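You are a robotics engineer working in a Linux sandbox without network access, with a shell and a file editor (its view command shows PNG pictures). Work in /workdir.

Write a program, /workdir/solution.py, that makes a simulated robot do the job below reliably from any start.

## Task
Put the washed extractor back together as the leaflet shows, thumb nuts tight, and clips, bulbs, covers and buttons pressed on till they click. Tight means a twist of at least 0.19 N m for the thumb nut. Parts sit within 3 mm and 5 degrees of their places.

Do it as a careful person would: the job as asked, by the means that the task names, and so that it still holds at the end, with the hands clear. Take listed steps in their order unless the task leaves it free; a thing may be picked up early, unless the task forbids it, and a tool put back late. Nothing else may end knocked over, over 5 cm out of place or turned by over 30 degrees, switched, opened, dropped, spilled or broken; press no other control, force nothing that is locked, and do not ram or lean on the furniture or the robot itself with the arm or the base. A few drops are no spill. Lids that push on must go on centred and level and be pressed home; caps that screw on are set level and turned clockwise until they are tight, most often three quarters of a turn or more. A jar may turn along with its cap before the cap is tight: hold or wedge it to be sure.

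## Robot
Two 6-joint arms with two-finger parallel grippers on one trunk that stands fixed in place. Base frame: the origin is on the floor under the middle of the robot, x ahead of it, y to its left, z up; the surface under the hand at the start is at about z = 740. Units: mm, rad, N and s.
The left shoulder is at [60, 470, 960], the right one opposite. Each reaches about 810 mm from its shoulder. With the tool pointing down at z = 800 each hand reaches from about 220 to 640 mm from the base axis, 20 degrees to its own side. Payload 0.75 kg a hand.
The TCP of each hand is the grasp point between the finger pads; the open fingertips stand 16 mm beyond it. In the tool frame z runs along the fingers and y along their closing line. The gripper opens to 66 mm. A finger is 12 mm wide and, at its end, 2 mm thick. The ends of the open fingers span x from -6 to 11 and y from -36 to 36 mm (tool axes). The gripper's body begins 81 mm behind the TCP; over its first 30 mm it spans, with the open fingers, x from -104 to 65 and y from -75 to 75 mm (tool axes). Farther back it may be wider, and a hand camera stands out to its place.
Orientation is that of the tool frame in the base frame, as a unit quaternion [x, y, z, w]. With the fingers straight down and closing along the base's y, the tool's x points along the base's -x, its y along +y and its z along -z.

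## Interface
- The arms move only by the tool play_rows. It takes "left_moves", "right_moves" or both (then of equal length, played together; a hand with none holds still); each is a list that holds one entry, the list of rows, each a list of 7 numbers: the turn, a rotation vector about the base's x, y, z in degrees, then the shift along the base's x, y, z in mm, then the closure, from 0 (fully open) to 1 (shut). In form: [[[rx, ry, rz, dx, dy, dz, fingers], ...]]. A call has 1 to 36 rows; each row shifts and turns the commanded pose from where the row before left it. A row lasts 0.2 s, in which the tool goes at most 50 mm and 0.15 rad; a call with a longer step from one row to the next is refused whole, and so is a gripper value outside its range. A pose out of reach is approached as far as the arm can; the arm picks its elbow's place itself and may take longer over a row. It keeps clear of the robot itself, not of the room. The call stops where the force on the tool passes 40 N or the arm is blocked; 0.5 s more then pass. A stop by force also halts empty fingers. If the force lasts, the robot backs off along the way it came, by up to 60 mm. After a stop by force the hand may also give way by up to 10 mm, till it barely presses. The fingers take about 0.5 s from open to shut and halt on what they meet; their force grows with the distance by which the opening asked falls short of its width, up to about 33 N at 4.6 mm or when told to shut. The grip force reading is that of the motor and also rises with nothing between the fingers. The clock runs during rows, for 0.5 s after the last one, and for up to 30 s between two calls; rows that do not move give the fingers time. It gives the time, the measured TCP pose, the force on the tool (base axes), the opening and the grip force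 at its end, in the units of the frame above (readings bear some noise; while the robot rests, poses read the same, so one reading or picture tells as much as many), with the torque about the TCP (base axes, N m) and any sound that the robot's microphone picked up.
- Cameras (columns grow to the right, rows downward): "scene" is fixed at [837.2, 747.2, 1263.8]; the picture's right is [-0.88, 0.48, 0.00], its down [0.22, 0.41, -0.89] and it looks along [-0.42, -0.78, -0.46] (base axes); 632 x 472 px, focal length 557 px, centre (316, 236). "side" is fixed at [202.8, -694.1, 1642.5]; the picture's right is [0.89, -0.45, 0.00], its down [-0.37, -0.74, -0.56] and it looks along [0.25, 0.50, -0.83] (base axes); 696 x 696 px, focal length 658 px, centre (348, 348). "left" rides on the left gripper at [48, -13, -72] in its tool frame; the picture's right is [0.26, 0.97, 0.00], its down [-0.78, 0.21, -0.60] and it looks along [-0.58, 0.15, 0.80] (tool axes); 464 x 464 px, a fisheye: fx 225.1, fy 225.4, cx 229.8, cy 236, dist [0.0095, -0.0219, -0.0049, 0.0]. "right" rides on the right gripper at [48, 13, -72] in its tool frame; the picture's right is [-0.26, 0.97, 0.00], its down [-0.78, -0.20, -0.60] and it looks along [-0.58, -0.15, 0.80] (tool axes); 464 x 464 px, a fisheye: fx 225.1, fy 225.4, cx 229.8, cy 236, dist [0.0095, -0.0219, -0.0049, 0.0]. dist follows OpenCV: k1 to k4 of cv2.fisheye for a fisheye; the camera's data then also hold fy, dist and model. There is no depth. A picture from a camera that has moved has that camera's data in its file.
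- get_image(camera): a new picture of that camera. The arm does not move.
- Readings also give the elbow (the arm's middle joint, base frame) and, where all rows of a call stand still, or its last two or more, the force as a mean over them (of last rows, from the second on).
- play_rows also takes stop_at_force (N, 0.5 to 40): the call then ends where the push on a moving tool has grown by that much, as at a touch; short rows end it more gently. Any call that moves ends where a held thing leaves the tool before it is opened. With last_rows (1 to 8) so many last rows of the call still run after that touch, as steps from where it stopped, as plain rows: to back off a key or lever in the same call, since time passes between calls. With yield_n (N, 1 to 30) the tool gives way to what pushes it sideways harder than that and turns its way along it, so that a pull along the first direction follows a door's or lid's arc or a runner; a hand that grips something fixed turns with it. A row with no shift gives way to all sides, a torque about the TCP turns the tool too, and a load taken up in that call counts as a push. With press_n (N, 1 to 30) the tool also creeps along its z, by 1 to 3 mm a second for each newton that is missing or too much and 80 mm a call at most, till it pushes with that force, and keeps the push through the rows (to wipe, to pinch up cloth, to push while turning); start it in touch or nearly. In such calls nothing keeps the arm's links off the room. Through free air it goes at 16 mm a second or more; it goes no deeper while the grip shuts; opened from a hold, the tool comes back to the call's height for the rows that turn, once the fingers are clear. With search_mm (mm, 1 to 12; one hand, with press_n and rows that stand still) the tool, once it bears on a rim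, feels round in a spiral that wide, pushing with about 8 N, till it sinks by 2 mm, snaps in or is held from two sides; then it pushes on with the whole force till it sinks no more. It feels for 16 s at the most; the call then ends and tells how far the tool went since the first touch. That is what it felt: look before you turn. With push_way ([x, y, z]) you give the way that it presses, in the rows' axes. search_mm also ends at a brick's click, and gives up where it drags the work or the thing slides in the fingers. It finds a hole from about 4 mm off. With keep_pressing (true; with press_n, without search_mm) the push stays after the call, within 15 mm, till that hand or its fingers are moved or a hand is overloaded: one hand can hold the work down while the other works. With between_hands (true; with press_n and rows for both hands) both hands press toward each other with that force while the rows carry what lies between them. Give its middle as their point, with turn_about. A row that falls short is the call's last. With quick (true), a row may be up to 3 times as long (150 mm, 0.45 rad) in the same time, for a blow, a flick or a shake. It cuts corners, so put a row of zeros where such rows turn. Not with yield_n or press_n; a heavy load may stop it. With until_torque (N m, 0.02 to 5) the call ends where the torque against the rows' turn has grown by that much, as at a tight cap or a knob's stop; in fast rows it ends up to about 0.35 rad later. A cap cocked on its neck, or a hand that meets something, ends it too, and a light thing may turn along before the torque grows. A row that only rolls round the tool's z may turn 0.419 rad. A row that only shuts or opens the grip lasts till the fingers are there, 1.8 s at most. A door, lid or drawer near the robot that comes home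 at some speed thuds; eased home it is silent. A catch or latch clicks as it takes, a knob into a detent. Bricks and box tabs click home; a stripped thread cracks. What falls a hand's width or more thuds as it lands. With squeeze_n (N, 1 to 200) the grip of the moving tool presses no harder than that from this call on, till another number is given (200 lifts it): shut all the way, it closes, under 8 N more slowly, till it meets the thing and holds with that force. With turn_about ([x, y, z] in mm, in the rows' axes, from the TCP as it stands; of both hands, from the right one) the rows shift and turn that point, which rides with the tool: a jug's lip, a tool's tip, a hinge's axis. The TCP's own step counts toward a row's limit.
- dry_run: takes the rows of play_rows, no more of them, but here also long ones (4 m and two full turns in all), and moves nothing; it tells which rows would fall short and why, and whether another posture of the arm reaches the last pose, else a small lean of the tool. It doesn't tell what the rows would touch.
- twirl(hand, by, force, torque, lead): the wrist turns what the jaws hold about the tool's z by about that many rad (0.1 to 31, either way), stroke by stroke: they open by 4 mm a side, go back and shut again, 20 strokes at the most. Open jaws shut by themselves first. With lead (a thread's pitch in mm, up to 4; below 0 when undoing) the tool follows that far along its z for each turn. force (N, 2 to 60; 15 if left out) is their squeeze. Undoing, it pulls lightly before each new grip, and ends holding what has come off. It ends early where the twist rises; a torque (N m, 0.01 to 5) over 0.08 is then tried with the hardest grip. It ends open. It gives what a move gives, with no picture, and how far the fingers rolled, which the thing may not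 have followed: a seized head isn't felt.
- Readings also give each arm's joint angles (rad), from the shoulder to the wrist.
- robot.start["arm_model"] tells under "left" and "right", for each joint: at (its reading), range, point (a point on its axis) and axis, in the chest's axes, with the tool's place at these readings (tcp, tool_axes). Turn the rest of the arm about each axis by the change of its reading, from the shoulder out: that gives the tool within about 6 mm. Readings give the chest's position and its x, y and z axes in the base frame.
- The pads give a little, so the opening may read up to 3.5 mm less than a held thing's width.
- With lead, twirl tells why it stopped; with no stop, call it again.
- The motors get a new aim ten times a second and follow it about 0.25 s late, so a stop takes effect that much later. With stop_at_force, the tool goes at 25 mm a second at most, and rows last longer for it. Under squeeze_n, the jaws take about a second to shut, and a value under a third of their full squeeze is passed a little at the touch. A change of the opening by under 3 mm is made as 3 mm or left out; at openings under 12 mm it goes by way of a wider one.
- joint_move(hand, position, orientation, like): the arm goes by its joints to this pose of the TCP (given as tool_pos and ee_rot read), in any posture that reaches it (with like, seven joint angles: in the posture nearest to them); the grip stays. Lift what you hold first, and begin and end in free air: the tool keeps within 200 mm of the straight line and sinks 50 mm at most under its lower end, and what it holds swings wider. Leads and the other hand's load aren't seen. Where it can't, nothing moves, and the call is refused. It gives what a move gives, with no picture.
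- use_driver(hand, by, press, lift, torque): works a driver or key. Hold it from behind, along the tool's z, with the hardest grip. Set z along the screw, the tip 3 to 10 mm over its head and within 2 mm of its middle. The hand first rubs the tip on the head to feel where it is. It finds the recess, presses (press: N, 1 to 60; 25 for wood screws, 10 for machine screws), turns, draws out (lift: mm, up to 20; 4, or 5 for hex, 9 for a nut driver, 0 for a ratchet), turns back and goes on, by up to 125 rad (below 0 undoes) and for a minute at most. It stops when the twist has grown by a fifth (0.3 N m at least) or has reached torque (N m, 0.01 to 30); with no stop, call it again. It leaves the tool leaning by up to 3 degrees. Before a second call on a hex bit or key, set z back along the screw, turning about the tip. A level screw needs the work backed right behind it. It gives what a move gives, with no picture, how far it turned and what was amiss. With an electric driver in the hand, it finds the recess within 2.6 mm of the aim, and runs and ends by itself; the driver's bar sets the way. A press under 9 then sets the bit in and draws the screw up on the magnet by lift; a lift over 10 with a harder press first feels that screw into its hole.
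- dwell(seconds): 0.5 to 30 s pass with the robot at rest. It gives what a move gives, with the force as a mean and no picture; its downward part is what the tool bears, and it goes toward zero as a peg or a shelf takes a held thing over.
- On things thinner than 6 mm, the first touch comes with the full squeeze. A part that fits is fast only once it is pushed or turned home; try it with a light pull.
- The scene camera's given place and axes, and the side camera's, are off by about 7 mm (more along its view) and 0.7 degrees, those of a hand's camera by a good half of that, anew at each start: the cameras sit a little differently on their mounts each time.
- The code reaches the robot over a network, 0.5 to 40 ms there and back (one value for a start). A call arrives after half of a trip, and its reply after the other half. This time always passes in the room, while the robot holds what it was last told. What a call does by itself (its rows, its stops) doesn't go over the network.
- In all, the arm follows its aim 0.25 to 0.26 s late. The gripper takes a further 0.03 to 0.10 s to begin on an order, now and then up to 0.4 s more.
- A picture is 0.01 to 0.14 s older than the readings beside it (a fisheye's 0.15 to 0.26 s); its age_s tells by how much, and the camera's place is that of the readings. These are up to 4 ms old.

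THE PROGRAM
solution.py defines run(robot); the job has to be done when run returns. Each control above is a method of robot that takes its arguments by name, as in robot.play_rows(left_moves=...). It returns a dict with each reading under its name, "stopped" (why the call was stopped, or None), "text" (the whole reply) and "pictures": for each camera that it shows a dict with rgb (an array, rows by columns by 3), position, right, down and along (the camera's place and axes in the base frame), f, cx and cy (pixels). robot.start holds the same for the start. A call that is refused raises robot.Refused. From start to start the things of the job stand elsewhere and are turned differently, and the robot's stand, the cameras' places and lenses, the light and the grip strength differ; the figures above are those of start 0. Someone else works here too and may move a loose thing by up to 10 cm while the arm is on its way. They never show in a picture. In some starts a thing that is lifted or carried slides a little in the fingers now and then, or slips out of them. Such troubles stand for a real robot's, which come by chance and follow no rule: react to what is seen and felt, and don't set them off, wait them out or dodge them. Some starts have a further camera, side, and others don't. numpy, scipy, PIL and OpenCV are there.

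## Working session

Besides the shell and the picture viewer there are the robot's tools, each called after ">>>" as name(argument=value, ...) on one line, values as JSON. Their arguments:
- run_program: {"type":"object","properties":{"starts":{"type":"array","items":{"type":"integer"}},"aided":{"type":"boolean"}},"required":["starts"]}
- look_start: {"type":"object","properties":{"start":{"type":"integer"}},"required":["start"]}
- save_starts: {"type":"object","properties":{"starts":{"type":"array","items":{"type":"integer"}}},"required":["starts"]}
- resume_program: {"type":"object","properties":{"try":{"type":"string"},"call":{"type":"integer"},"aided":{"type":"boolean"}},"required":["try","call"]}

Start 0 reads:
time_s: 0.0
left_tool_pos: [359.8, 211.9, 1014.9]
left_ee_rot: [0.001, 1.0, 0.007, -0.008]
left_wrist_force: [-0.3, -0.3, -0.7]
left_wrist_torque: [0.03, 0.01, -0.02]
left_width: 66.1
left_grip_force: 0.0
left_joint angles: [0.71, 0.143, 0.0, 1.541, 0.0, 1.48, 0.707]
left_elbow: [136.9, 404.0, 1248.0]
right_tool_pos: [329.2, -127.7, 1014.8]
right_ee_rot: [-0.001, 1.0, -0.009, -0.006]
right_wrist_force: [-0.4, -0.2, -0.5]
right_wrist_torque: [-0.01, -0.03, -0.03]
right_width: 66.1
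right_grip_force: 0.1
right_joint angles: [0.906, 0.281, 0.0, 1.347, -0.002, 1.534, 0.902]
right_elbow: [147.0, -359.9, 1232.0]
chest position: [-0.1, 0.1, 959.9]
chest axes: [[1.0, 0.0, 0.0], [0.0, 1.0, 0.0], [0.0, 0.0, 1.0]]
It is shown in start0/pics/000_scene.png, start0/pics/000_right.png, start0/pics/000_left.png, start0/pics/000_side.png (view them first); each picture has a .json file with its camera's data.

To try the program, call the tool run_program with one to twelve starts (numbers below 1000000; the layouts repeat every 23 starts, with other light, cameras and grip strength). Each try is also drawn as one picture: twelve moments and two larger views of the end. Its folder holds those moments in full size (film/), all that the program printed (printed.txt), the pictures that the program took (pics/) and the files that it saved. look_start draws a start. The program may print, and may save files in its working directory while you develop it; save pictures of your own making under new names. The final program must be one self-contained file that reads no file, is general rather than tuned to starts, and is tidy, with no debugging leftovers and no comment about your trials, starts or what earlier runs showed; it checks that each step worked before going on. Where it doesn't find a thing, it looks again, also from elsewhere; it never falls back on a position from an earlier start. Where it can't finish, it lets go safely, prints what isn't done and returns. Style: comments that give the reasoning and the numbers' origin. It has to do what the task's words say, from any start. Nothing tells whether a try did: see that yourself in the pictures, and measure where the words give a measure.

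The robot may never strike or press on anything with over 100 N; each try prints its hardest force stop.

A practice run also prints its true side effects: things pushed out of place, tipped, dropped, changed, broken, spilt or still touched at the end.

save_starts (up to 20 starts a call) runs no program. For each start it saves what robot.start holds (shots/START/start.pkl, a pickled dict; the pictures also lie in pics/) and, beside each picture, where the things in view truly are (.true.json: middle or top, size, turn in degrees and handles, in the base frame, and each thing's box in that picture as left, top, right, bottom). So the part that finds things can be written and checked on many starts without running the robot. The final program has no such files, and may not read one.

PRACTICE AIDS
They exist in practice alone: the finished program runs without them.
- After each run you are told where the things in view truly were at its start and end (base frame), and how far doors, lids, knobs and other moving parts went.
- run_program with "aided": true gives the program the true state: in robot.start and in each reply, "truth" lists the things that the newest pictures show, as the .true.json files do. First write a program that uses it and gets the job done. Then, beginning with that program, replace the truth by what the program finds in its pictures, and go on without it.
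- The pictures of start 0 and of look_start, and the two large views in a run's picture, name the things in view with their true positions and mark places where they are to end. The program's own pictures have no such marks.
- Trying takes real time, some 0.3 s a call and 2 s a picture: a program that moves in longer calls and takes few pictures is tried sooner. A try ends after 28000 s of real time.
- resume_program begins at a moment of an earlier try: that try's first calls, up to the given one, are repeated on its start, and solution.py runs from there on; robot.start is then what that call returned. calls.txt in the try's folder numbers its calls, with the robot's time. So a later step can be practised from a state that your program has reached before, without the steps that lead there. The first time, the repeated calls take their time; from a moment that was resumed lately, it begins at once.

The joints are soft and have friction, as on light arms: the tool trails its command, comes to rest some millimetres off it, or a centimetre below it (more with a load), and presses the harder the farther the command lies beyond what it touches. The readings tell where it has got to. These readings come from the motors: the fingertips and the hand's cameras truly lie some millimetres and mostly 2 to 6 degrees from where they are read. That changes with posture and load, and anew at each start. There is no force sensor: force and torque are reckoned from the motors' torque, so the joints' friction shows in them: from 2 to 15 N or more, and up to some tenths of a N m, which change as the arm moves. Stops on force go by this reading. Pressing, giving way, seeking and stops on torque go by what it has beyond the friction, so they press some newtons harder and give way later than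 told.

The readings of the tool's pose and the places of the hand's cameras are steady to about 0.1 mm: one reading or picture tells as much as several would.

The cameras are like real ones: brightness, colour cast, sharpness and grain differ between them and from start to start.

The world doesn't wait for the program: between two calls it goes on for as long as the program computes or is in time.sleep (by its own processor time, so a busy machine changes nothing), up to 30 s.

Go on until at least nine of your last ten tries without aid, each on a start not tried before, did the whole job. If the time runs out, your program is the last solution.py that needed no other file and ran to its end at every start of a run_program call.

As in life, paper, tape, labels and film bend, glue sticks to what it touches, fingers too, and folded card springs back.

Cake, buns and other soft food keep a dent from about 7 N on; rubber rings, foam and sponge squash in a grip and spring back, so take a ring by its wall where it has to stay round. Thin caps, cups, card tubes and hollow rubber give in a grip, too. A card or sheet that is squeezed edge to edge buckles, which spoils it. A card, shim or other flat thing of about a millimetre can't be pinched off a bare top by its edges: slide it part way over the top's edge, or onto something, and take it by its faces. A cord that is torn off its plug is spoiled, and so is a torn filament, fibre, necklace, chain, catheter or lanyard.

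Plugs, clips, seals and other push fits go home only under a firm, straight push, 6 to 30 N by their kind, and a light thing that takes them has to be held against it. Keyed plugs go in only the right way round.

```bash
cd /workdir; ls -laR . | head -50; cat start0/pics/*.json; nproc; free -g; python3 -c "import cv2, scipy, numpy; print(cv2.__version__, scipy.__version__, numpy.__version__)"
```

```text
.:
total 16
drwxr-xr-x  4 agent agent 4096 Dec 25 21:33 .
drwxr-xr-x 22 root  root  4096 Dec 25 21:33 ..
drwxr-xr-x  2 agent agent 4096 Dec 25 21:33 pics
drwxr-xr-x  3 agent agent 4096 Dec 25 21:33 start0

./pics:
total 8
drwxr-xr-x 2 agent agent 4096 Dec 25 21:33 .
drwxr-xr-x 4 agent agent 4096 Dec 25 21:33 ..

./start0:
total 12
drwxr-xr-x 3 agent agent 4096 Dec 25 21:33 .
drwxr-xr-x 4 agent agent 4096 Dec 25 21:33 ..
drwxr-xr-x 2 agent agent 4096 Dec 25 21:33 pics

./start0/pics:
total 1836
drwxr-xr-x 2 agent agent   4096 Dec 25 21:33 .
drwxr-xr-x 3 agent agent   4096 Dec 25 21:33 ..
-rw-r--r-- 1 agent agent    267 Jan  1  1970 000_left.json
-rw-r--r-- 1 agent agent 323231 Jan  1  1970 000_left.png
-rw-r--r-- 1 agent agent    272 Jan  1  1970 000_right.json
-rw-r--r-- 1 agent agent 283294 Jan  1  1970 000_right.png
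-rw-r--r-- 1 agent agent    194 Jan  1  1970 000_scene.json
-rw-r--r-- 1 agent agent 463721 Jan  1  1970 000_scene.png
-rw-r--r-- 1 agent agent    195 Jan  1  1970 000_side.json
-rw-r--r-- 1 agent agent 775971 Jan  1  1970 000_side.png
{"position": [312.8, 198.3, 1088.4], "right": [-0.2533, 0.9673, 0.0163], "down": [0.7861, 0.1959, 0.5863], "along": [0.5638, 0.1614, -0.81], "f": 225.1, "cx": 229.8, "cy": 236.0, "fy": 225.4, "dist": [0.0095, -0.0219, -0.0049, 0.0], "model": "fisheye", "age_s": 0.24}{"position": [282.4, -113.3, 1086.8], "right": [0.2534, 0.9671, -0.021], "down": [0.7833, -0.1924, 0.5911], "along": [0.5676, -0.1662, -0.8063], "f": 225.1, "cx": 229.8, "cy": 236.0, "fy": 225.4, "dist": [0.0095, -0.0219, -0.0049, 0.0], "model": "fisheye", "age_s": 0.178}{"position": [837.2, 747.2, 1263.8], "right": [-0.8798, 0.4754, 0.0], "down": [0.2205, 0.408, -0.886], "along": [-0.4212, -0.7794, -0.4638], "f": 557.4, "cx": 316.0, "cy": 236.0, "age_s": 0.043}{"position": [202.8, -694.1, 1642.5], "right": [0.8945, -0.447, 0.0], "down": [-0.3695, -0.7394, -0.5629], "along": [0.2516, 0.5035, -0.8265], "f": 657.6, "cx": 348.0, "cy": 348.0, "age_s": 0.03}2
               total        used        free      shared  buff/cache   available
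Mem:               3           0           3           0           0           3
Swap:              0           0           0
4.12.0 1.16.1 2.3.5
```

View /workdir/start0/pics/000_scene.png

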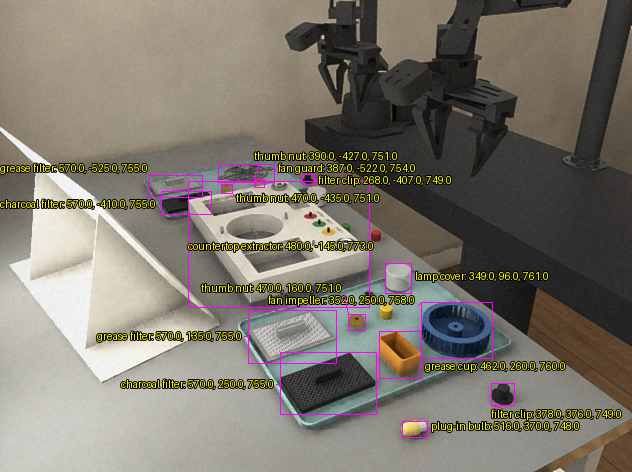

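View /workdir/start0/pics/000_side.png

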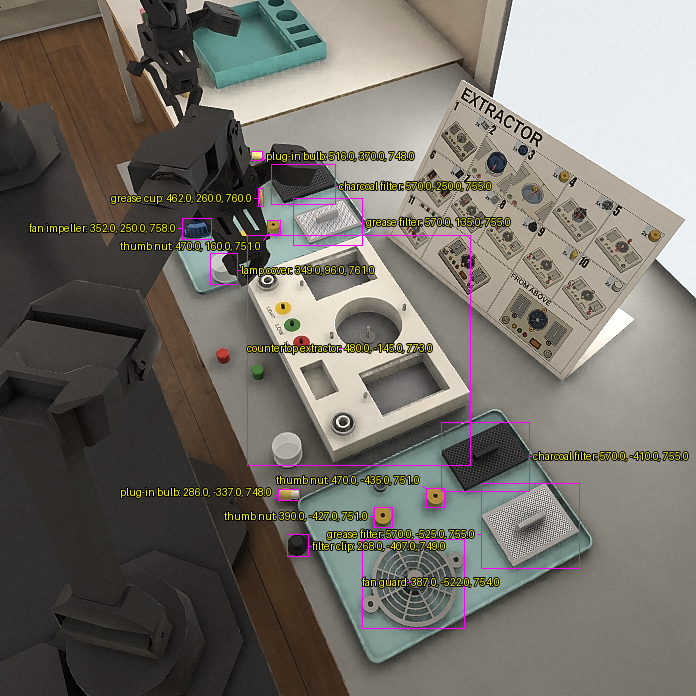

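View /workdir/start0/pics/000_left.png

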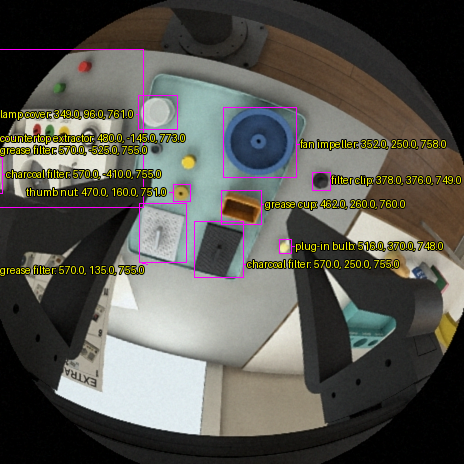

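View /workdir/start0/pics/000_right.png

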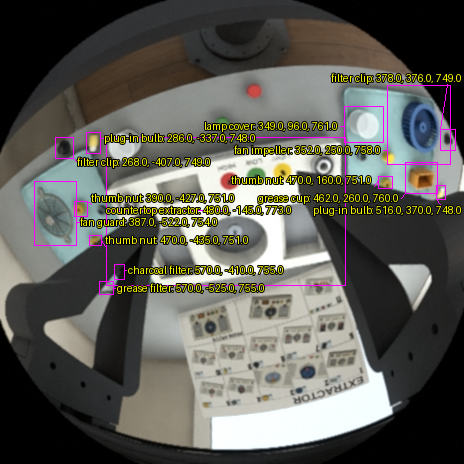

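>>> save_starts(starts=[0,1,2,3,4,5,6,7,8,9,10,11])

```text
shots/0: start.pkl, pics/000_scene.true.json, pics/000_right.true.json, pics/000_left.true.json, pics/000_side.true.json
shots/1: start.pkl, pics/000_scene.true.json, pics/000_right.true.json, pics/000_left.true.json, pics/000_side.true.json
shots/2: start.pkl, pics/000_scene.true.json, pics/000_right.true.json, pics/000_left.true.json, pics/000_side.true.json
shots/3: start.pkl, pics/000_scene.true.json, pics/000_right.true.json, pics/000_left.true.json, pics/000_side.true.json
shots/4: start.pkl, pics/000_scene.true.json, pics/000_right.true.json, pics/000_left.true.json, pics/000_side.true.json
shots/5: start.pkl, pics/000_scene.true.json, pics/000_right.true.json, pics/000_left.true.json, pics/000_side.true.json
shots/6: start.pkl, pics/000_scene.true.json, pics/000_right.true.json, pics/000_left.true.json, pics/000_side.true.json
shots/7: start.pkl, pics/000_scene.true.json, pics/000_right.true.json, pics/000_left.true.json, pics/000_side.true.json
shots/8: start.pkl, pics/000_scene.true.json, pics/000_right.true.json, pics/000_left.true.json, pics/000_side.true.json
shots/9: start.pkl, pics/000_scene.true.json, pics/000_right.true.json, pics/000_left.true.json, pics/000_side.true.json
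shots/10: start.pkl, pics/000_scene.true.json, pics/000_right.true.json, pics/000_left.true.json, pics/000_side.true.json
shots/11: start.pkl, pics/000_scene.true.json, pics/000_right.true.json, pics/000_left.true.json, pics/000_side.true.json
```

```bash
cd /workdir; ls shots/*/pics | head -60; cat shots/0/pics/000_side.true.json; echo; python3 -c "
import pickle
d=pickle.load(open('shots/0/start.pkl','rb'))
for k,v in d.items():
    if k!='pictures': print(k, repr(v))
for k,v in d['pictures'].items(): print(k, {a:(b if a!='rgb' else b.shape) for a,b in v.items()})
"
```

```text
shots/0/pics:
000_left.json
000_left.png
000_left.true.json
000_right.json
000_right.png
000_right.true.json
000_scene.json
000_scene.png
000_scene.true.json
000_side.json
000_side.png
000_side.true.json

shots/1/pics:
000_left.json
000_left.png
000_left.true.json
000_right.json
000_right.png
000_right.true.json
000_scene.json
000_scene.png
000_scene.true.json
000_side.json
000_side.png
000_side.true.json

shots/10/pics:
000_left.json
000_left.png
000_left.true.json
000_right.json
000_right.png
000_right.true.json
000_scene.json
000_scene.png
000_scene.true.json
000_side.json
000_side.png
000_side.true.json

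shots/11/pics:
000_left.json
000_left.png
000_left.true.json
000_right.json
000_right.png
000_right.true.json
000_scene.json
000_scene.png
000_scene.true.json
000_side.json
000_side.png
000_side.true.json

shots/2/pics:
000_left.json
000_left.png
000_left.true.json
{"time_s": 0.0, "things": [{"name": "countertop extractor", "centre": [480.0, -145.0, 773.0], "size": [360.0, 226.0, 66.0], "yaw": -91.0, "tilt": 0, "foot_top_z": [740.0, 806.0], "box": [247, 235, 470, 465]}, {"name": "fan impeller", "centre": [352.0, 250.0, 758.0], "size": [100.0, 100.0, 28.0], "yaw": -90.0, "tilt": 0, "foot_top_z": [744.0, 772.0], "box": [182, 218, 211, 239]}, {"name": "fan guard", "centre": [387.0, -522.0, 754.0], "size": [114.0, 152.0, 20.0], "yaw": -90.0, "tilt": 0, "foot_top_z": [744.0, 764.0], "box": [362, 539, 464, 628]}, {"name": "charcoal filter", "centre": [570.0, 250.0, 755.0], "size": [68.0, 110.0, 23.0], "yaw": -90.0, "tilt": 0, "foot_top_z": [744.0, 767.0], "box": [271, 164, 335, 204]}, {"name": "grease filter", "centre": [570.0, 135.0, 755.0], "size": [80.0, 110.0, 22.0], "yaw": -90.0, "tilt": 0, "foot_top_z": [744.0, 766.0], "box": [293, 198, 362, 245]}, {"name": "charcoal filter", "centre": [570.0, -410.0, 755.0], "size": [68.0, 110.0, 23.0], "yaw": -90.0, "tilt": 0, "foot_top_z": [744.0, 767.0], "box": [441, 422, 529, 491]}, {"name": "grease filter", "centre": [570.0, -525.0, 755.0], "size": [80.0, 110.0, 22.0], "yaw": -90.0, "tilt": 0, "foot_top_z": [744.0, 766.0], "box": [481, 483, 579, 568]}, {"name": "grease cup", "centre": [462.0, 260.0, 760.0], "size": [60.0, 34.0, 32.0], "yaw": -90.0, "tilt": 0, "foot_top_z": [744.0, 776.0], "box": [258, 188, 263, 206]}, {"name": "thumb nut", "centre": [470.0, 160.0, 751.0], "size": [25.0, 25.0, 15.0], "yaw": -90.0, "tilt": 0, "foot_top_z":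 [744.0, 759.0], "box": [267, 220, 280, 234]}, {"name": "thumb nut", "centre": [470.0, -435.0, 751.0], "size": [25.0, 25.0, 15.0], "yaw": -90.0, "tilt": 0, "foot_top_z": [744.0, 759.0], "box": [426, 488, 444, 507]}, {"name": "thumb nut", "centre": [390.0, -427.0, 751.0], "size": [25.0, 25.0, 15.0], "yaw": -140.0, "tilt": 0, "foot_top_z": [744.0, 759.0], "box": [374, 507, 392, 527]}, {"name": "filter clip", "centre": [378.0, 376.0, 749.0], "size": [29.0, 29.0, 19.0], "yaw": 174.0, "tilt": 0, "foot_top_z": [740.0, 759.0]}, {"name": "plug-in bulb", "centre": [516.0, 370.0, 748.0], "size": [16.0, 16.0, 29.0], "yaw": 169.0, "tilt": 90, "foot_top_z": [740.0, 756.0], "box": [251, 151, 262, 160]}, {"name": "lamp cover", "centre": [349.0, 96.0, 761.0], "size": [44.0, 44.0, 35.0], "yaw": 105.0, "tilt": 0, "foot_top_z": [744.0, 779.0], "box": [210, 253, 237, 284]}, {"name": "filter clip", "centre": [268.0, -407.0, 749.0], "size": [29.0, 29.0, 19.0], "yaw": 112.0, "tilt": 0, "foot_top_z": [740.0, 759.0], "box": [287, 534, 308, 556]}, {"name": "plug-in bulb", "centre": [286.0, -337.0, 748.0], "size": [16.0, 16.0, 29.0], "yaw": -28.0, "tilt": 90, "foot_top_z": [740.0, 756.0], "box": [278, 489, 299, 500]}]}
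stopped None
text 'time_s: 0.0\nleft_tool_pos: [359.8, 211.9, 1014.9]\nleft_ee_rot: [0.001, 1.0, 0.007, -0.008]\nleft_wrist_force: [-0.3, -0.3, -0.7]\nleft_wrist_torque: [0.03, 0.01, -0.02]\nleft_width: 66.1\nleft_grip_force: 0.0\nleft_joint angles: [0.71, 0.143, 0.0, 1.541, 0.0, 1.48, 0.707]\nleft_elbow: [136.9, 404.0, 1248.0]\nright_tool_pos: [329.2, -127.7, 1014.8]\nright_ee_rot: [-0.001, 1.0, -0.009, -0.006]\nright_wrist_force: [-0.4, -0.2, -0.5]\nright_wrist_torque: [-0.01, -0.03, -0.03]\nright_width: 66.1\nright_grip_force: 0.1\nright_joint angles: [0.906, 0.281, 0.0, 1.347, -0.002, 1.534, 0.902]\nright_elbow: [147.0, -359.9, 1232.0]\nchest position: [-0.1, 0.1, 959.9]\nchest axes: [[1.0, 0.0, 0.0], [0.0, 1.0, 0.0], [0.0, 0.0, 1.0]]'
time_s 0.0
left_tool_pos [359.8, 211.9, 1014.9]
left_ee_rot [0.001, 1.0, 0.007, -0.008]
left_wrist_force [-0.3, -0.3, -0.7]
left_wrist_torque [0.03, 0.01, -0.02]
left_width 66.1
left_grip_force 0.0
left_joint angles [0.71, 0.143, 0.0, 1.541, 0.0, 1.48, 0.707]
left_elbow [136.9, 404.0, 1248.0]
right_tool_pos [329.2, -127.7, 1014.8]
right_ee_rot [-0.001, 1.0, -0.009, -0.006]
right_wrist_force [-0.4, -0.2, -0.5]
right_wrist_torque [-0.01, -0.03, -0.03]
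right_width 66.1
right_grip_force 0.1
right_joint angles [0.906, 0.281, 0.0, 1.347, -0.002, 1.534, 0.902]
right_elbow [147.0, -359.9, 1232.0]
chest position [-0.1, 0.1, 959.9]
chest axes [[1.0, 0.0, 0.0], [0.0, 1.0, 0.0], [0.0, 0.0, 1.0]]
arm_model {'left': {'at': [0.71, 0.14294, 0.0, 1.5406, 0.0007, 1.47986, 0.70721], 'range': [[-3.05433, 3.05433], [-1.81514, 1.22173], [0.0, 0.0], [0.03491, 3.10669], [-3.05433, 3.05433], [-1.8326, 2.19911], [-3.05433, 3.05433]], 'point': [[60.0, 470.0, -48.0], [60.0, 470.0, 0.0], [60.0, 470.0, 0.0], [137.1, 403.7, 288.5], [287.8, 274.2, 265.9], [363.2, 209.4, 254.7], [361.4, 210.8, 150.0]], 'axis': [[0.0, 0.0, -1.0], [0.6519, 0.7583, 0.0], [0.0, 0.0, 0.0], [0.6519, 0.7583, 0.0], [-0.7535, 0.6477, 0.1125], [0.6518, 0.7584, -0.0007], [0.017, -0.0138, 0.9998]], 'slides': [False, False, False, False, False, False, False], 'tcp': [359.8, 212.1, 55.0], 'tool_axes': [[-0.9999, 0.0019, 0.0163], [0.0022, 0.9999, 0.0137], [-0.0162, 0.0138, -0.9998]]}, 'right': {'at': [0.90513, 0.28047, 0.0, 1.34757, -0.00105, 1.53484, 0.90181], 'range': [[-3.05433, 3.05433], [-1.81514, 1.22173], [0.0, 0.0], [0.03491, 3.10669], [-3.05433, 3.05433], [-1.8326, 2.19911], [-3.05433, 3.05433]], 'point': [[60.0, -470.0, -48.1], [60.0, -470.0, 0.0], [60.0, -470.0, 0.0], [146.6, -359.7, 271.8], [269.9, -202.6, 260.3], [331.6, -124.1, 254.6], [330.3, -125.9, 149.9]], 'axis': [[0.0, 0.0, 1.0], [-0.7866, 0.6175, 0.0], [0.0, 0.0, 0.0], [-0.7866, 0.6175, 0.0], [0.6165, 0.7853, -0.0573], [-0.7866, 0.6175, -0.001], [-0.0125, -0.0175, -0.9998]], 'slides': [False, False, False, False, False, False, False], 'tcp': [329.2, -127.6, 54.9], 'tool_axes': [[-0.9999, -0.0026, 0.0117], [-0.0028, 0.9998, -0.0174], [-0.0117, -0.0174, -0.9998]]}}
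scene {'position': array([ 837.2,  747.2, 1263.8]), 'right': array([-0.8798,  0.4754,  0.    ]), 'down': array([ 0.2205,  0.408 , -0.886 ]), 'along': array([-0.4212, -0.7794, -0.4638]), 'f': 557.4, 'cx': 316.0, 'cy': 236.0, 'age_s': 0.043, 'rgb': (472, 632, 3)}
right {'position': array([ 282.4, -113.3, 1086.8]), 'right': array([ 0.2534,  0.9671, -0.021 ]), 'down': array([ 0.7833, -0.1924,  0.5911]), 'along': array([ 0.5676, -0.1662, -0.8063]), 'f': 225.1, 'cx': 229.8, 'cy': 236.0, 'fy': 225.4, 'dist': array([ 0.0095, -0.0219, -0.0049,  0.    ]), 'model': 'fisheye', 'age_s': 0.178, 'rgb': (464, 464, 3)}
left {'position': array([ 312.8,  198.3, 1088.4]), 'right': array([-0.2533,  0.9673,  0.0163]), 'down': array([0.7861, 0.1959, 0.5863]), 'along': array([ 0.5638,  0.1614, -0.81  ]), 'f': 225.1, 'cx': 229.8, 'cy': 236.0, 'fy': 225.4, 'dist': array([ 0.0095, -0.0219, -0.0049,  0.    ]), 'model': 'fisheye', 'age_s': 0.24, 'rgb': (464, 464, 3)}
side {'position': array([ 202.8, -694.1, 1642.5]), 'right': array([ 0.8945, -0.447 ,  0.    ]), 'down': array([-0.3695, -0.7394, -0.5629]), 'along': array([ 0.2516,  0.5035, -0.8265]), 'f': 657.6, 'cx': 348.0, 'cy': 348.0, 'age_s': 0.03, 'rgb': (696, 696, 3)}
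```

>>> save_starts(starts=[12,13,14,15,16,17,18,19,20,21,22])

```text
shots/12: start.pkl, pics/000_scene.true.json, pics/000_right.true.json, pics/000_left.true.json, pics/000_side.true.json
shots/13: start.pkl, pics/000_scene.true.json, pics/000_right.true.json, pics/000_left.true.json, pics/000_side.true.json
shots/14: start.pkl, pics/000_scene.true.json, pics/000_right.true.json, pics/000_left.true.json, pics/000_side.true.json
shots/15: start.pkl, pics/000_scene.true.json, pics/000_right.true.json, pics/000_left.true.json, pics/000_side.true.json
shots/16: start.pkl, pics/000_scene.true.json, pics/000_right.true.json, pics/000_left.true.json, pics/000_side.true.json
shots/17: start.pkl, pics/000_scene.true.json, pics/000_right.true.json, pics/000_left.true.json, pics/000_side.true.json
shots/18: start.pkl, pics/000_scene.true.json, pics/000_right.true.json, pics/000_left.true.json, pics/000_side.true.json
shots/19: start.pkl, pics/000_scene.true.json, pics/000_right.true.json, pics/000_left.true.json, pics/000_side.true.json
shots/20: start.pkl, pics/000_scene.true.json, pics/000_right.true.json, pics/000_left.true.json, pics/000_side.true.json
shots/21: start.pkl, pics/000_scene.true.json, pics/000_right.true.json, pics/000_left.true.json, pics/000_side.true.json
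shots/22: start.pkl, pics/000_scene.true.json, pics/000_right.true.json, pics/000_left.true.json, pics/000_side.true.json
```

```bash
cd /workdir; mkdir -p tools v; cat > tools/truth.py <<'E'
import json,glob,sys
def truth(s):
    out={}
    for f in glob.glob(f'/workdir/shots/{s}/pics/*.true.json'):
        for t in json.load(open(f))['things']:
            out[(t['name'],tuple(t['centre']))]=t
    return sorted(out.values(),key=lambda t:(t['name'],t['centre'][1]))
if __name__=='__main__':
    for s in sys.argv[1:]:
        print('--',s,[f.split('_')[-1][:-4] for f in glob.glob(f'/workdir/shots/{s}/pics/*.png')])
        for t in truth(s): print('  ',t['name'],t['centre'],t['size'],t['yaw'],t['tilt'],t['foot_top_z'],{k:v for k,v in t.items() if k not in('name','centre','size','yaw','tilt','foot_top_z','box')})
E
python3 tools/truth.py 0 1 2 3 4 5 6 7
python3 - <<'E'
import cv2,numpy as np
im=cv2.imread('/workdir/shots/0/pics/000_side.png')
cv2.imwrite('/workdir/v/a.png',cv2.resize(im,None,fx=2,fy=2,interpolation=cv2.INTER_CUBIC))
E
```

```text
-- 0 ['scene', 'left', 'right', 'side']
   charcoal filter [570.0, -410.0, 755.0] [68.0, 110.0, 23.0] -90.0 0 [744.0, 767.0] {}
   charcoal filter [570.0, 250.0, 755.0] [68.0, 110.0, 23.0] -90.0 0 [744.0, 767.0] {}
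   countertop extractor [480.0, -145.0, 773.0] [360.0, 226.0, 66.0] -91.0 0 [740.0, 806.0] {}
   fan guard [387.0, -522.0, 754.0] [114.0, 152.0, 20.0] -90.0 0 [744.0, 764.0] {}
   fan impeller [352.0, 250.0, 758.0] [100.0, 100.0, 28.0] -90.0 0 [744.0, 772.0] {}
   filter clip [268.0, -407.0, 749.0] [29.0, 29.0, 19.0] 112.0 0 [740.0, 759.0] {}
   filter clip [378.0, 376.0, 749.0] [29.0, 29.0, 19.0] 174.0 0 [740.0, 759.0] {}
   grease cup [462.0, 260.0, 760.0] [60.0, 34.0, 32.0] -90.0 0 [744.0, 776.0] {}
   grease filter [570.0, -525.0, 755.0] [80.0, 110.0, 22.0] -90.0 0 [744.0, 766.0] {}
   grease filter [570.0, 135.0, 755.0] [80.0, 110.0, 22.0] -90.0 0 [744.0, 766.0] {}
   lamp cover [349.0, 96.0, 761.0] [44.0, 44.0, 35.0] 105.0 0 [744.0, 779.0] {}
   plug-in bulb [286.0, -337.0, 748.0] [16.0, 16.0, 29.0] -28.0 90 [740.0, 756.0] {}
   plug-in bulb [516.0, 370.0, 748.0] [16.0, 16.0, 29.0] 169.0 90 [740.0, 756.0] {}
   thumb nut [470.0, -435.0, 751.0] [25.0, 25.0, 15.0] -90.0 0 [744.0, 759.0] {}
   thumb nut [390.0, -427.0, 751.0] [25.0, 25.0, 15.0] -140.0 0 [744.0, 759.0] {}
   thumb nut [470.0, 160.0, 751.0] [25.0, 25.0, 15.0] -90.0 0 [744.0, 759.0] {}
-- 1 ['scene', 'left', 'right', 'side']
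   charcoal filter [614.0, -295.0, 755.0] [68.0, 110.0, 23.0] -92.0 0 [744.0, 767.0] {}
   charcoal filter [570.0, 400.0, 755.0] [68.0, 110.0, 23.0] -90.0 0 [744.0, 767.0] {}
   countertop extractor [459.0, 13.0, 773.0] [360.0, 226.0, 66.0] -92.0 0 [740.0, 806.0] {}
   fan guard [427.0, -401.0, 754.0] [114.0, 152.0, 20.0] -92.0 0 [744.0, 764.0] {}
   fan impeller [352.0, 400.0, 758.0] [100.0, 100.0, 28.0] -90.0 0 [744.0, 772.0] {}
   filter clip [297.0, -79.0, 749.0] [29.0, 29.0, 19.0] -24.0 0 [740.0, 759.0] {}
   filter clip [470.0, 252.0, 753.0] [29.0, 29.0, 19.0] -90.0 0 [744.0, 763.0] {}
   grease cup [462.0, 410.0, 760.0] [60.0, 34.0, 32.0] -90.0 0 [744.0, 776.0] {}
   grease filter [610.0, -409.0, 755.0] [80.0, 110.0, 22.0] -92.0 0 [744.0, 766.0] {}
   grease filter [570.0, 285.0, 755.0] [80.0, 110.0, 22.0] -90.0 0 [744.0, 766.0] {}
   lamp cover [401.0, 529.0, 757.0] [44.0, 44.0, 35.0] 113.0 0 [740.0, 775.0] {}
   plug-in bulb [300.0, 115.0, 748.0] [16.0, 16.0, 29.0] -45.0 90 [740.0, 756.0] {}
   plug-in bulb [630.0, 176.0, 748.0] [16.0, 16.0, 29.0] -142.0 90 [740.0, 756.0] {}
   thumb nut [519.0, -294.0, 751.0] [25.0, 25.0, 15.0] 46.0 0 [744.0, 759.0] {}
   thumb nut [298.0, -274.0, 747.0] [25.0, 25.0, 15.0] -90.0 0 [740.0, 755.0] {}
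   thumb nut [470.0, 310.0, 751.0] [25.0, 25.0, 15.0] -90.0 0 [744.0, 759.0] {}
-- 2 ['scene', 'left', 'right', 'side']
   charcoal filter [620.0, -310.0, 755.0] [68.0, 110.0, 23.0] -90.0 0 [744.0, 767.0] {}
   charcoal filter [620.0, 350.0, 755.0] [68.0, 110.0, 23.0] -90.0 0 [744.0, 767.0] {}
   countertop extractor [518.0, -52.0, 773.0] [360.0, 226.0, 66.0] -91.0 0 [740.0, 806.0] {}
   fan guard [437.0, -422.0, 754.0] [114.0, 152.0, 20.0] -90.0 0 [744.0, 764.0] {}
   fan impeller [402.0, 350.0, 758.0] [100.0, 100.0, 28.0] -90.0 0 [744.0, 772.0] {}
   filter clip [503.0, -571.0, 749.0] [29.0, 29.0, 19.0] 155.0 0 [740.0, 759.0] {}
   filter clip [349.0, 60.0, 749.0] [29.0, 29.0, 19.0] 111.0 0 [740.0, 759.0] {}
   grease cup [553.0, 444.0, 756.0] [60.0, 34.0, 32.0] 39.0 0 [740.0, 772.0] {}
   grease filter [620.0, -425.0, 755.0] [80.0, 110.0, 22.0] -90.0 0 [744.0, 766.0] {}
   grease filter [620.0, 235.0, 755.0] [80.0, 110.0, 22.0] -90.0 0 [744.0, 766.0] {}
   lamp cover [387.0, 202.0, 761.0] [44.0, 44.0, 35.0] -90.0 0 [744.0, 779.0] {}
   plug-in bulb [321.0, -22.0, 748.0] [16.0, 16.0, 29.0] 12.0 90 [740.0, 756.0] {}
   plug-in bulb [494.0, 193.0, 752.0] [16.0, 16.0, 29.0] -155.0 90 [744.0, 760.0] {}
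   thumb nut [478.0, -321.0, 751.0] [25.0, 25.0, 15.0] 103.0 0 [744.0, 759.0] {}
   thumb nut [320.0, -165.0, 747.0] [25.0, 25.0, 15.0] 65.0 0 [740.0, 755.0] {}
   thumb nut [474.0, 247.0, 751.0] [25.0, 25.0, 15.0] 27.0 0 [744.0, 759.0] {}
-- 3 ['scene', 'left', 'right', 'side']
   charcoal filter [569.0, -344.0, 755.0] [68.0, 110.0, 23.0] -90.0 0 [744.0, 767.0] {}
   charcoal filter [570.0, 300.0, 755.0] [68.0, 110.0, 23.0] -90.0 0 [744.0, 767.0] {}
   countertop extractor [465.0, -79.0, 773.0] [360.0, 226.0, 66.0] -90.0 0 [740.0, 806.0] {}
   fan guard [387.0, -457.0, 754.0] [114.0, 152.0, 20.0] -90.0 0 [744.0, 764.0] {}
   fan impeller [352.0, 300.0, 758.0] [100.0, 100.0, 28.0] -90.0 0 [744.0, 772.0] {}
   filter clip [294.0, -182.0, 749.0] [29.0, 29.0, 19.0] 146.0 0 [740.0, 759.0] {}
   filter clip [470.0, 152.0, 753.0] [29.0, 29.0, 19.0] -90.0 0 [744.0, 763.0] {}
   grease cup [462.0, 310.0, 760.0] [60.0, 34.0, 32.0] -90.0 0 [744.0, 776.0] {}
   grease filter [570.0, -459.0, 755.0] [80.0, 110.0, 22.0] -90.0 0 [744.0, 766.0] {}
   grease filter [570.0, 185.0, 755.0] [80.0, 110.0, 22.0] -90.0 0 [744.0, 766.0] {}
   lamp cover [474.0, 404.0, 757.0] [44.0, 44.0, 35.0] 99.0 0 [740.0, 775.0] {}
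   plug-in bulb [263.0, -395.0, 748.0] [16.0, 16.0, 29.0] 96.0 90 [740.0, 756.0] {}
   plug-in bulb [680.0, 366.0, 748.0] [16.0, 16.0, 29.0] 22.0 90 [740.0, 756.0] {}
   thumb nut [314.0, -375.0, 751.0] [25.0, 25.0, 15.0] -90.0 0 [744.0, 759.0] {}
   thumb nut [470.0, -369.0, 751.0] [25.0, 25.0, 15.0] -90.0 0 [744.0, 759.0] {}
   thumb nut [470.0, 210.0, 751.0] [25.0, 25.0, 15.0] -90.0 0 [744.0, 759.0] {}
-- 4 ['scene', 'left', 'right', 'side']
   charcoal filter [567.0, -260.0, 755.0] [68.0, 110.0, 23.0] -92.0 0 [744.0, 767.0] {}
   charcoal filter [557.0, 382.0, 755.0] [68.0, 110.0, 23.0] 92.0 0 [744.0, 767.0] {}
   countertop extractor [462.0, 10.0, 773.0] [360.0, 226.0, 66.0] -90.0 0 [740.0, 806.0] {}
   fan guard [380.0, -366.0, 754.0] [114.0, 152.0, 20.0] -92.0 0 [744.0, 764.0] {}
   fan impeller [352.0, 400.0, 758.0] [100.0, 100.0, 28.0] -90.0 0 [744.0, 772.0] {}
   filter clip [294.0, -85.0, 749.0] [29.0, 29.0, 19.0] -91.0 0 [740.0, 759.0] {}
   filter clip [470.0, 252.0, 753.0] [29.0, 29.0, 19.0] -90.0 0 [744.0, 763.0] {}
   grease cup [704.0, 429.0, 756.0] [60.0, 34.0, 32.0] 22.0 0 [740.0, 772.0] {}
   grease filter [563.0, -375.0, 755.0] [80.0, 110.0, 22.0] -92.0 0 [744.0, 766.0] {}
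   grease filter [570.0, 285.0, 755.0] [80.0, 110.0, 22.0] -90.0 0 [744.0, 766.0] {}
   lamp cover [337.0, 252.0, 761.0] [44.0, 44.0, 35.0] -90.0 0 [744.0, 779.0] {}
   plug-in bulb [296.0, -29.0, 748.0] [16.0, 16.0, 29.0] -160.0 90 [740.0, 756.0] {}
   plug-in bulb [610.0, 36.0, 748.0] [16.0, 16.0, 29.0] 161.0 90 [740.0, 756.0] {}
   thumb nut [466.0, -282.0, 751.0] [25.0, 25.0, 15.0] -92.0 0 [744.0, 759.0] {}
   thumb nut [269.0, -152.0, 747.0] [25.0, 25.0, 15.0] -17.0 0 [740.0, 755.0] {}
   thumb nut [469.0, 340.0, 751.0] [25.0, 25.0, 15.0] 159.0 0 [744.0, 759.0] {}
-- 5 ['scene', 'left', 'right', 'side']
   charcoal filter [597.0, -401.0, 755.0] [68.0, 110.0, 23.0] -110.0 0 [744.0, 767.0] {}
   charcoal filter [578.0, 290.0, 755.0] [68.0, 110.0, 23.0] -91.0 0 [744.0, 767.0] {}
   countertop extractor [462.0, -90.0, 773.0] [360.0, 226.0, 66.0] -90.0 0 [740.0, 806.0] {}
   fan guard [432.0, -505.0, 754.0] [114.0, 152.0, 20.0] -97.0 0 [744.0, 764.0] {}
   fan impeller [360.0, 294.0, 758.0] [100.0, 100.0, 28.0] -91.0 0 [744.0, 772.0] {}
   filter clip [636.0, -178.0, 749.0] [29.0, 29.0, 19.0] -89.0 0 [740.0, 759.0] {}
   filter clip [302.0, -19.0, 749.0] [29.0, 29.0, 19.0] 92.0 0 [740.0, 759.0] {}
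   grease cup [382.0, 421.0, 756.0] [60.0, 34.0, 32.0] 174.0 0 [740.0, 772.0] {}
   grease filter [613.0, -530.0, 755.0] [80.0, 110.0, 22.0] -97.0 0 [744.0, 766.0] {}
   grease filter [575.0, 175.0, 755.0] [80.0, 110.0, 22.0] -91.0 0 [744.0, 766.0] {}
   lamp cover [458.0, 137.0, 761.0] [44.0, 44.0, 35.0] -152.0 0 [744.0, 779.0] {}
   plug-in bulb [309.0, -191.0, 748.0] [16.0, 16.0, 29.0] 15.0 90 [740.0, 756.0] {}
   plug-in bulb [303.0, -85.0, 748.0] [16.0, 16.0, 29.0] 60.0 90 [740.0, 756.0] {}
   thumb nut [498.0, -425.0, 751.0] [25.0, 25.0, 15.0] -28.0 0 [744.0, 759.0] {}
   thumb nut [393.0, -390.0, 751.0] [25.0, 25.0, 15.0] -170.0 0 [744.0, 759.0] {}
   thumb nut [476.0, 202.0, 751.0] [25.0, 25.0, 15.0] -91.0 0 [744.0, 759.0] {}
-- 6 ['scene', 'left', 'right', 'side']
   charcoal filter [601.0, -294.0, 755.0] [68.0, 110.0, 23.0] -93.0 0 [744.0, 767.0] {}
   charcoal filter [570.0, 400.0, 755.0] [68.0, 110.0, 23.0] -90.0 0 [744.0, 767.0] {}
   countertop extractor [462.0, 10.0, 773.0] [360.0, 226.0, 66.0] -90.0 0 [740.0, 806.0] {}
   fan guard [413.0, -397.0, 754.0] [114.0, 152.0, 20.0] -93.0 0 [744.0, 764.0] {}
   fan impeller [352.0, 400.0, 758.0] [100.0, 100.0, 28.0] -90.0 0 [744.0, 772.0] {}
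   filter clip [278.0, -387.0, 749.0] [29.0, 29.0, 19.0] 78.0 0 [740.0, 759.0] {}
   filter clip [417.0, 504.0, 749.0] [29.0, 29.0, 19.0] -21.0 0 [740.0, 759.0] {}
   grease cup [539.0, 550.0, 756.0] [60.0, 34.0, 32.0] 84.0 0 [740.0, 772.0] {}
   grease filter [595.0, -409.0, 755.0] [80.0, 110.0, 22.0] -93.0 0 [744.0, 766.0] {}
   grease filter [570.0, 285.0, 755.0] [80.0, 110.0, 22.0] -90.0 0 [744.0, 766.0] {}
   lamp cover [444.0, 432.0, 761.0] [44.0, 44.0, 35.0] 78.0 0 [744.0, 779.0] {}
   plug-in bulb [618.0, -75.0, 748.0] [16.0, 16.0, 29.0] -48.0 90 [740.0, 756.0] {}
   plug-in bulb [757.0, 367.0, 748.0] [16.0, 16.0, 29.0] -56.0 90 [740.0, 756.0] {}
   thumb nut [500.0, -314.0, 751.0] [25.0, 25.0, 15.0] -93.0 0 [744.0, 759.0] {}
   thumb nut [297.0, -109.0, 747.0] [25.0, 25.0, 15.0] 60.0 0 [740.0, 755.0] {}
   thumb nut [467.0, 372.0, 751.0] [25.0, 25.0, 15.0] 132.0 0 [744.0, 759.0] {}
-- 7 ['scene', 'left', 'right', 'side']
   charcoal filter [570.0, -460.0, 755.0] [68.0, 110.0, 23.0] -90.0 0 [744.0, 767.0] {}
   charcoal filter [570.0, 200.0, 755.0] [68.0, 110.0, 23.0] -90.0 0 [744.0, 767.0] {}
   countertop extractor [505.0, -196.0, 773.0] [360.0, 226.0, 66.0] -90.0 0 [740.0, 806.0] {}
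   fan guard [371.0, -557.0, 754.0] [114.0, 152.0, 20.0] -2.0 0 [744.0, 764.0] {}
   fan impeller [352.0, 200.0, 758.0] [100.0, 100.0, 28.0] -90.0 0 [744.0, 772.0] {}
   filter clip [295.0, -250.0, 749.0] [29.0, 29.0, 19.0] -1.0 0 [740.0, 759.0] {}
   filter clip [309.0, -81.0, 749.0] [29.0, 29.0, 19.0] -163.0 0 [740.0, 759.0] {}
   grease cup [523.0, 323.0, 756.0] [60.0, 34.0, 32.0] 35.0 0 [740.0, 772.0] {}
   grease filter [570.0, -575.0, 755.0] [80.0, 110.0, 22.0] -90.0 0 [744.0, 766.0] {}
   grease filter [570.0, 85.0, 755.0] [80.0, 110.0, 22.0] -90.0 0 [744.0, 766.0] {}
   lamp cover [318.0, -313.0, 757.0] [44.0, 44.0, 35.0] -98.0 0 [740.0, 775.0] {}
   lamp cover [378.0, 53.0, 761.0] [44.0, 44.0, 35.0] 155.0 0 [744.0, 779.0] {}
   plug-in bulb [724.0, 275.0, 748.0] [16.0, 16.0, 29.0] -10.0 90 [740.0, 756.0] {}
   thumb nut [322.0, -430.0, 751.0] [25.0, 25.0, 15.0] -80.0 0 [744.0, 759.0] {}
   thumb nut [462.0, 137.0, 751.0] [25.0, 25.0, 15.0] 105.0 0 [744.0, 759.0] {}
   yellow button cap [415.0, 110.0, 753.0] [20.0, 20.0, 18.0] -90.0 0 [744.0, 762.0] {}
```

View /workdir/v/a.png

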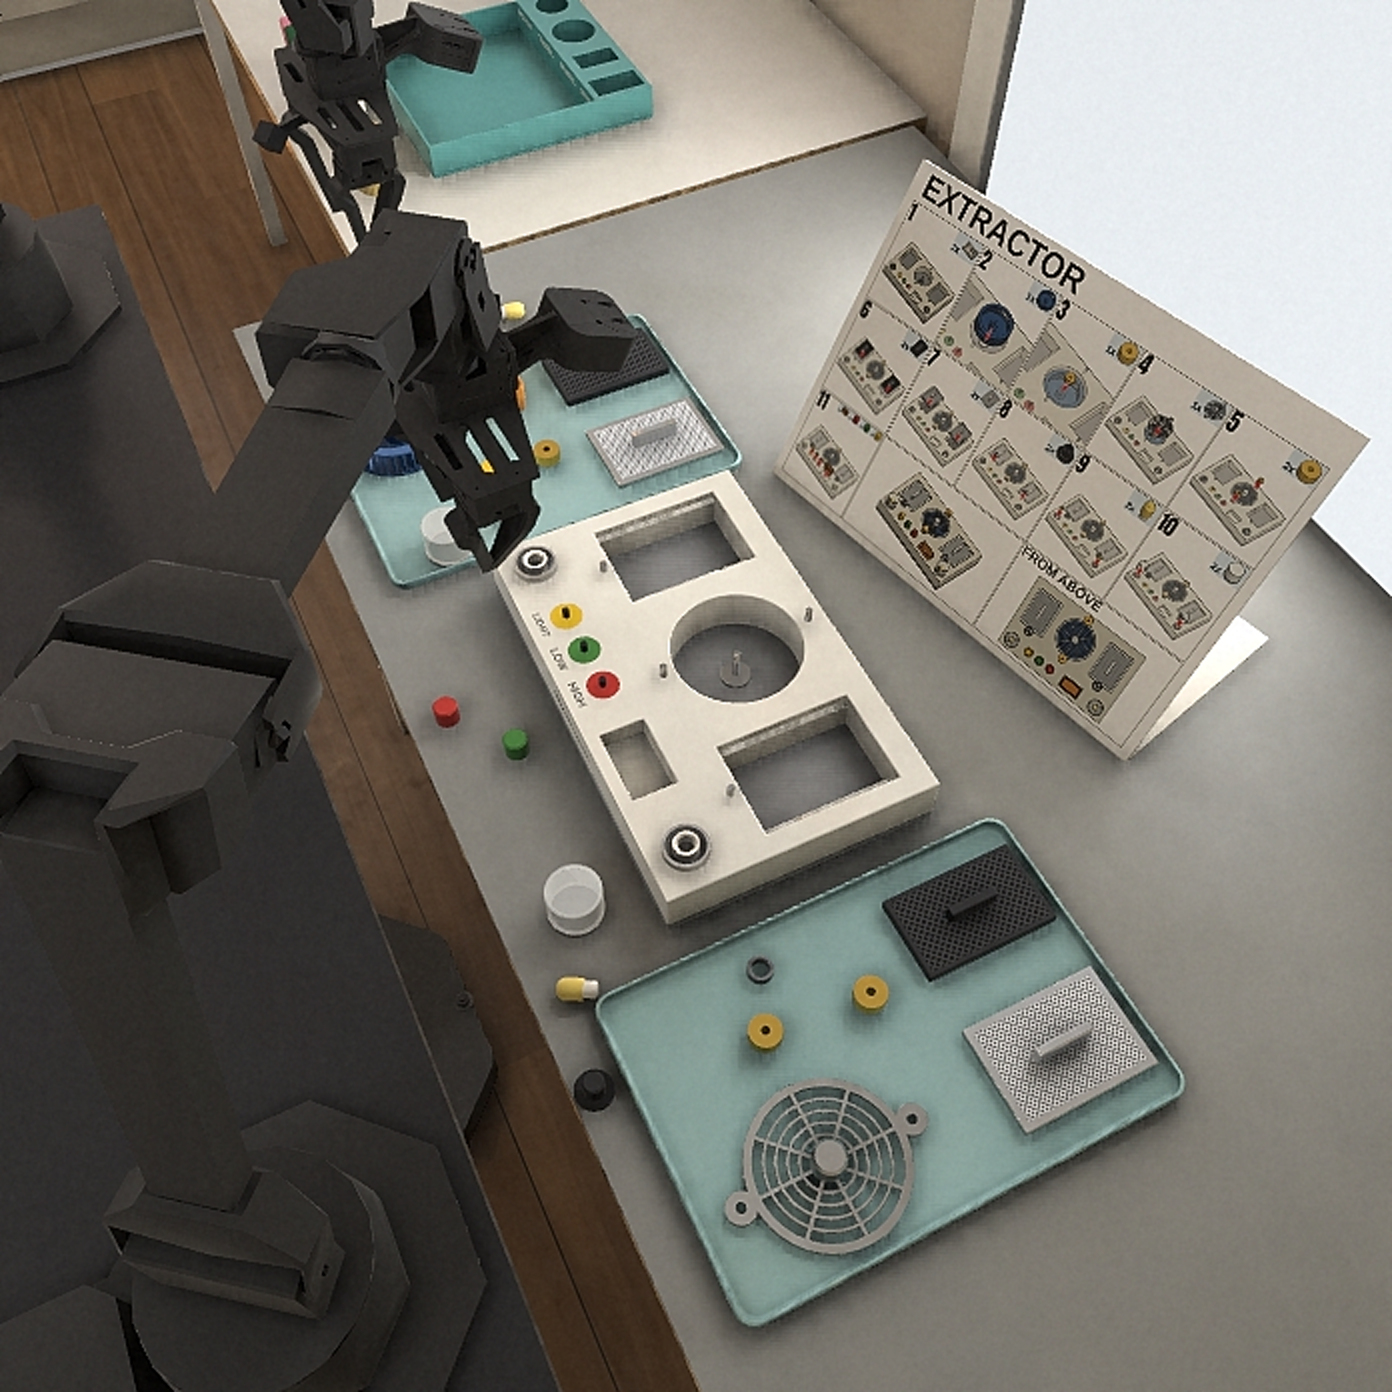

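```bash
cd /workdir; python3 - <<'E'
import cv2,numpy as np,os
ims=[]
for s in range(23):
    p=f'shots/{s}/pics/000_side.png'
    print(s,os.path.exists(p),end='; ')
    if os.path.exists(p): ims.append((s,cv2.imread(p)))
for k in range(0,len(ims),6):
    sel=ims[k:k+6]
    while len(sel)<6: sel.append((-1,np.zeros_like(ims[0][1])))
    t=[]
    for s,im in sel:
        im=cv2.resize(im,(696,696)); cv2.putText(im,str(s),(10,30),0,1,(0,0,255),2); t.append(im)
    cv2.imwrite(f'v/m{k//6}.png',np.vstack([np.hstack(t[:3]),np.hstack(t[3:])]))
E
```

```text
0 True; 1 True; 2 True; 3 True; 4 True; 5 True; 6 True; 7 True; 8 True; 9 True; 10 True; 11 True; 12 True; 13 True; 14 True; 15 True; 16 True; 17 True; 18 True; 19 True; 20 True; 21 True; 22 True; 
```

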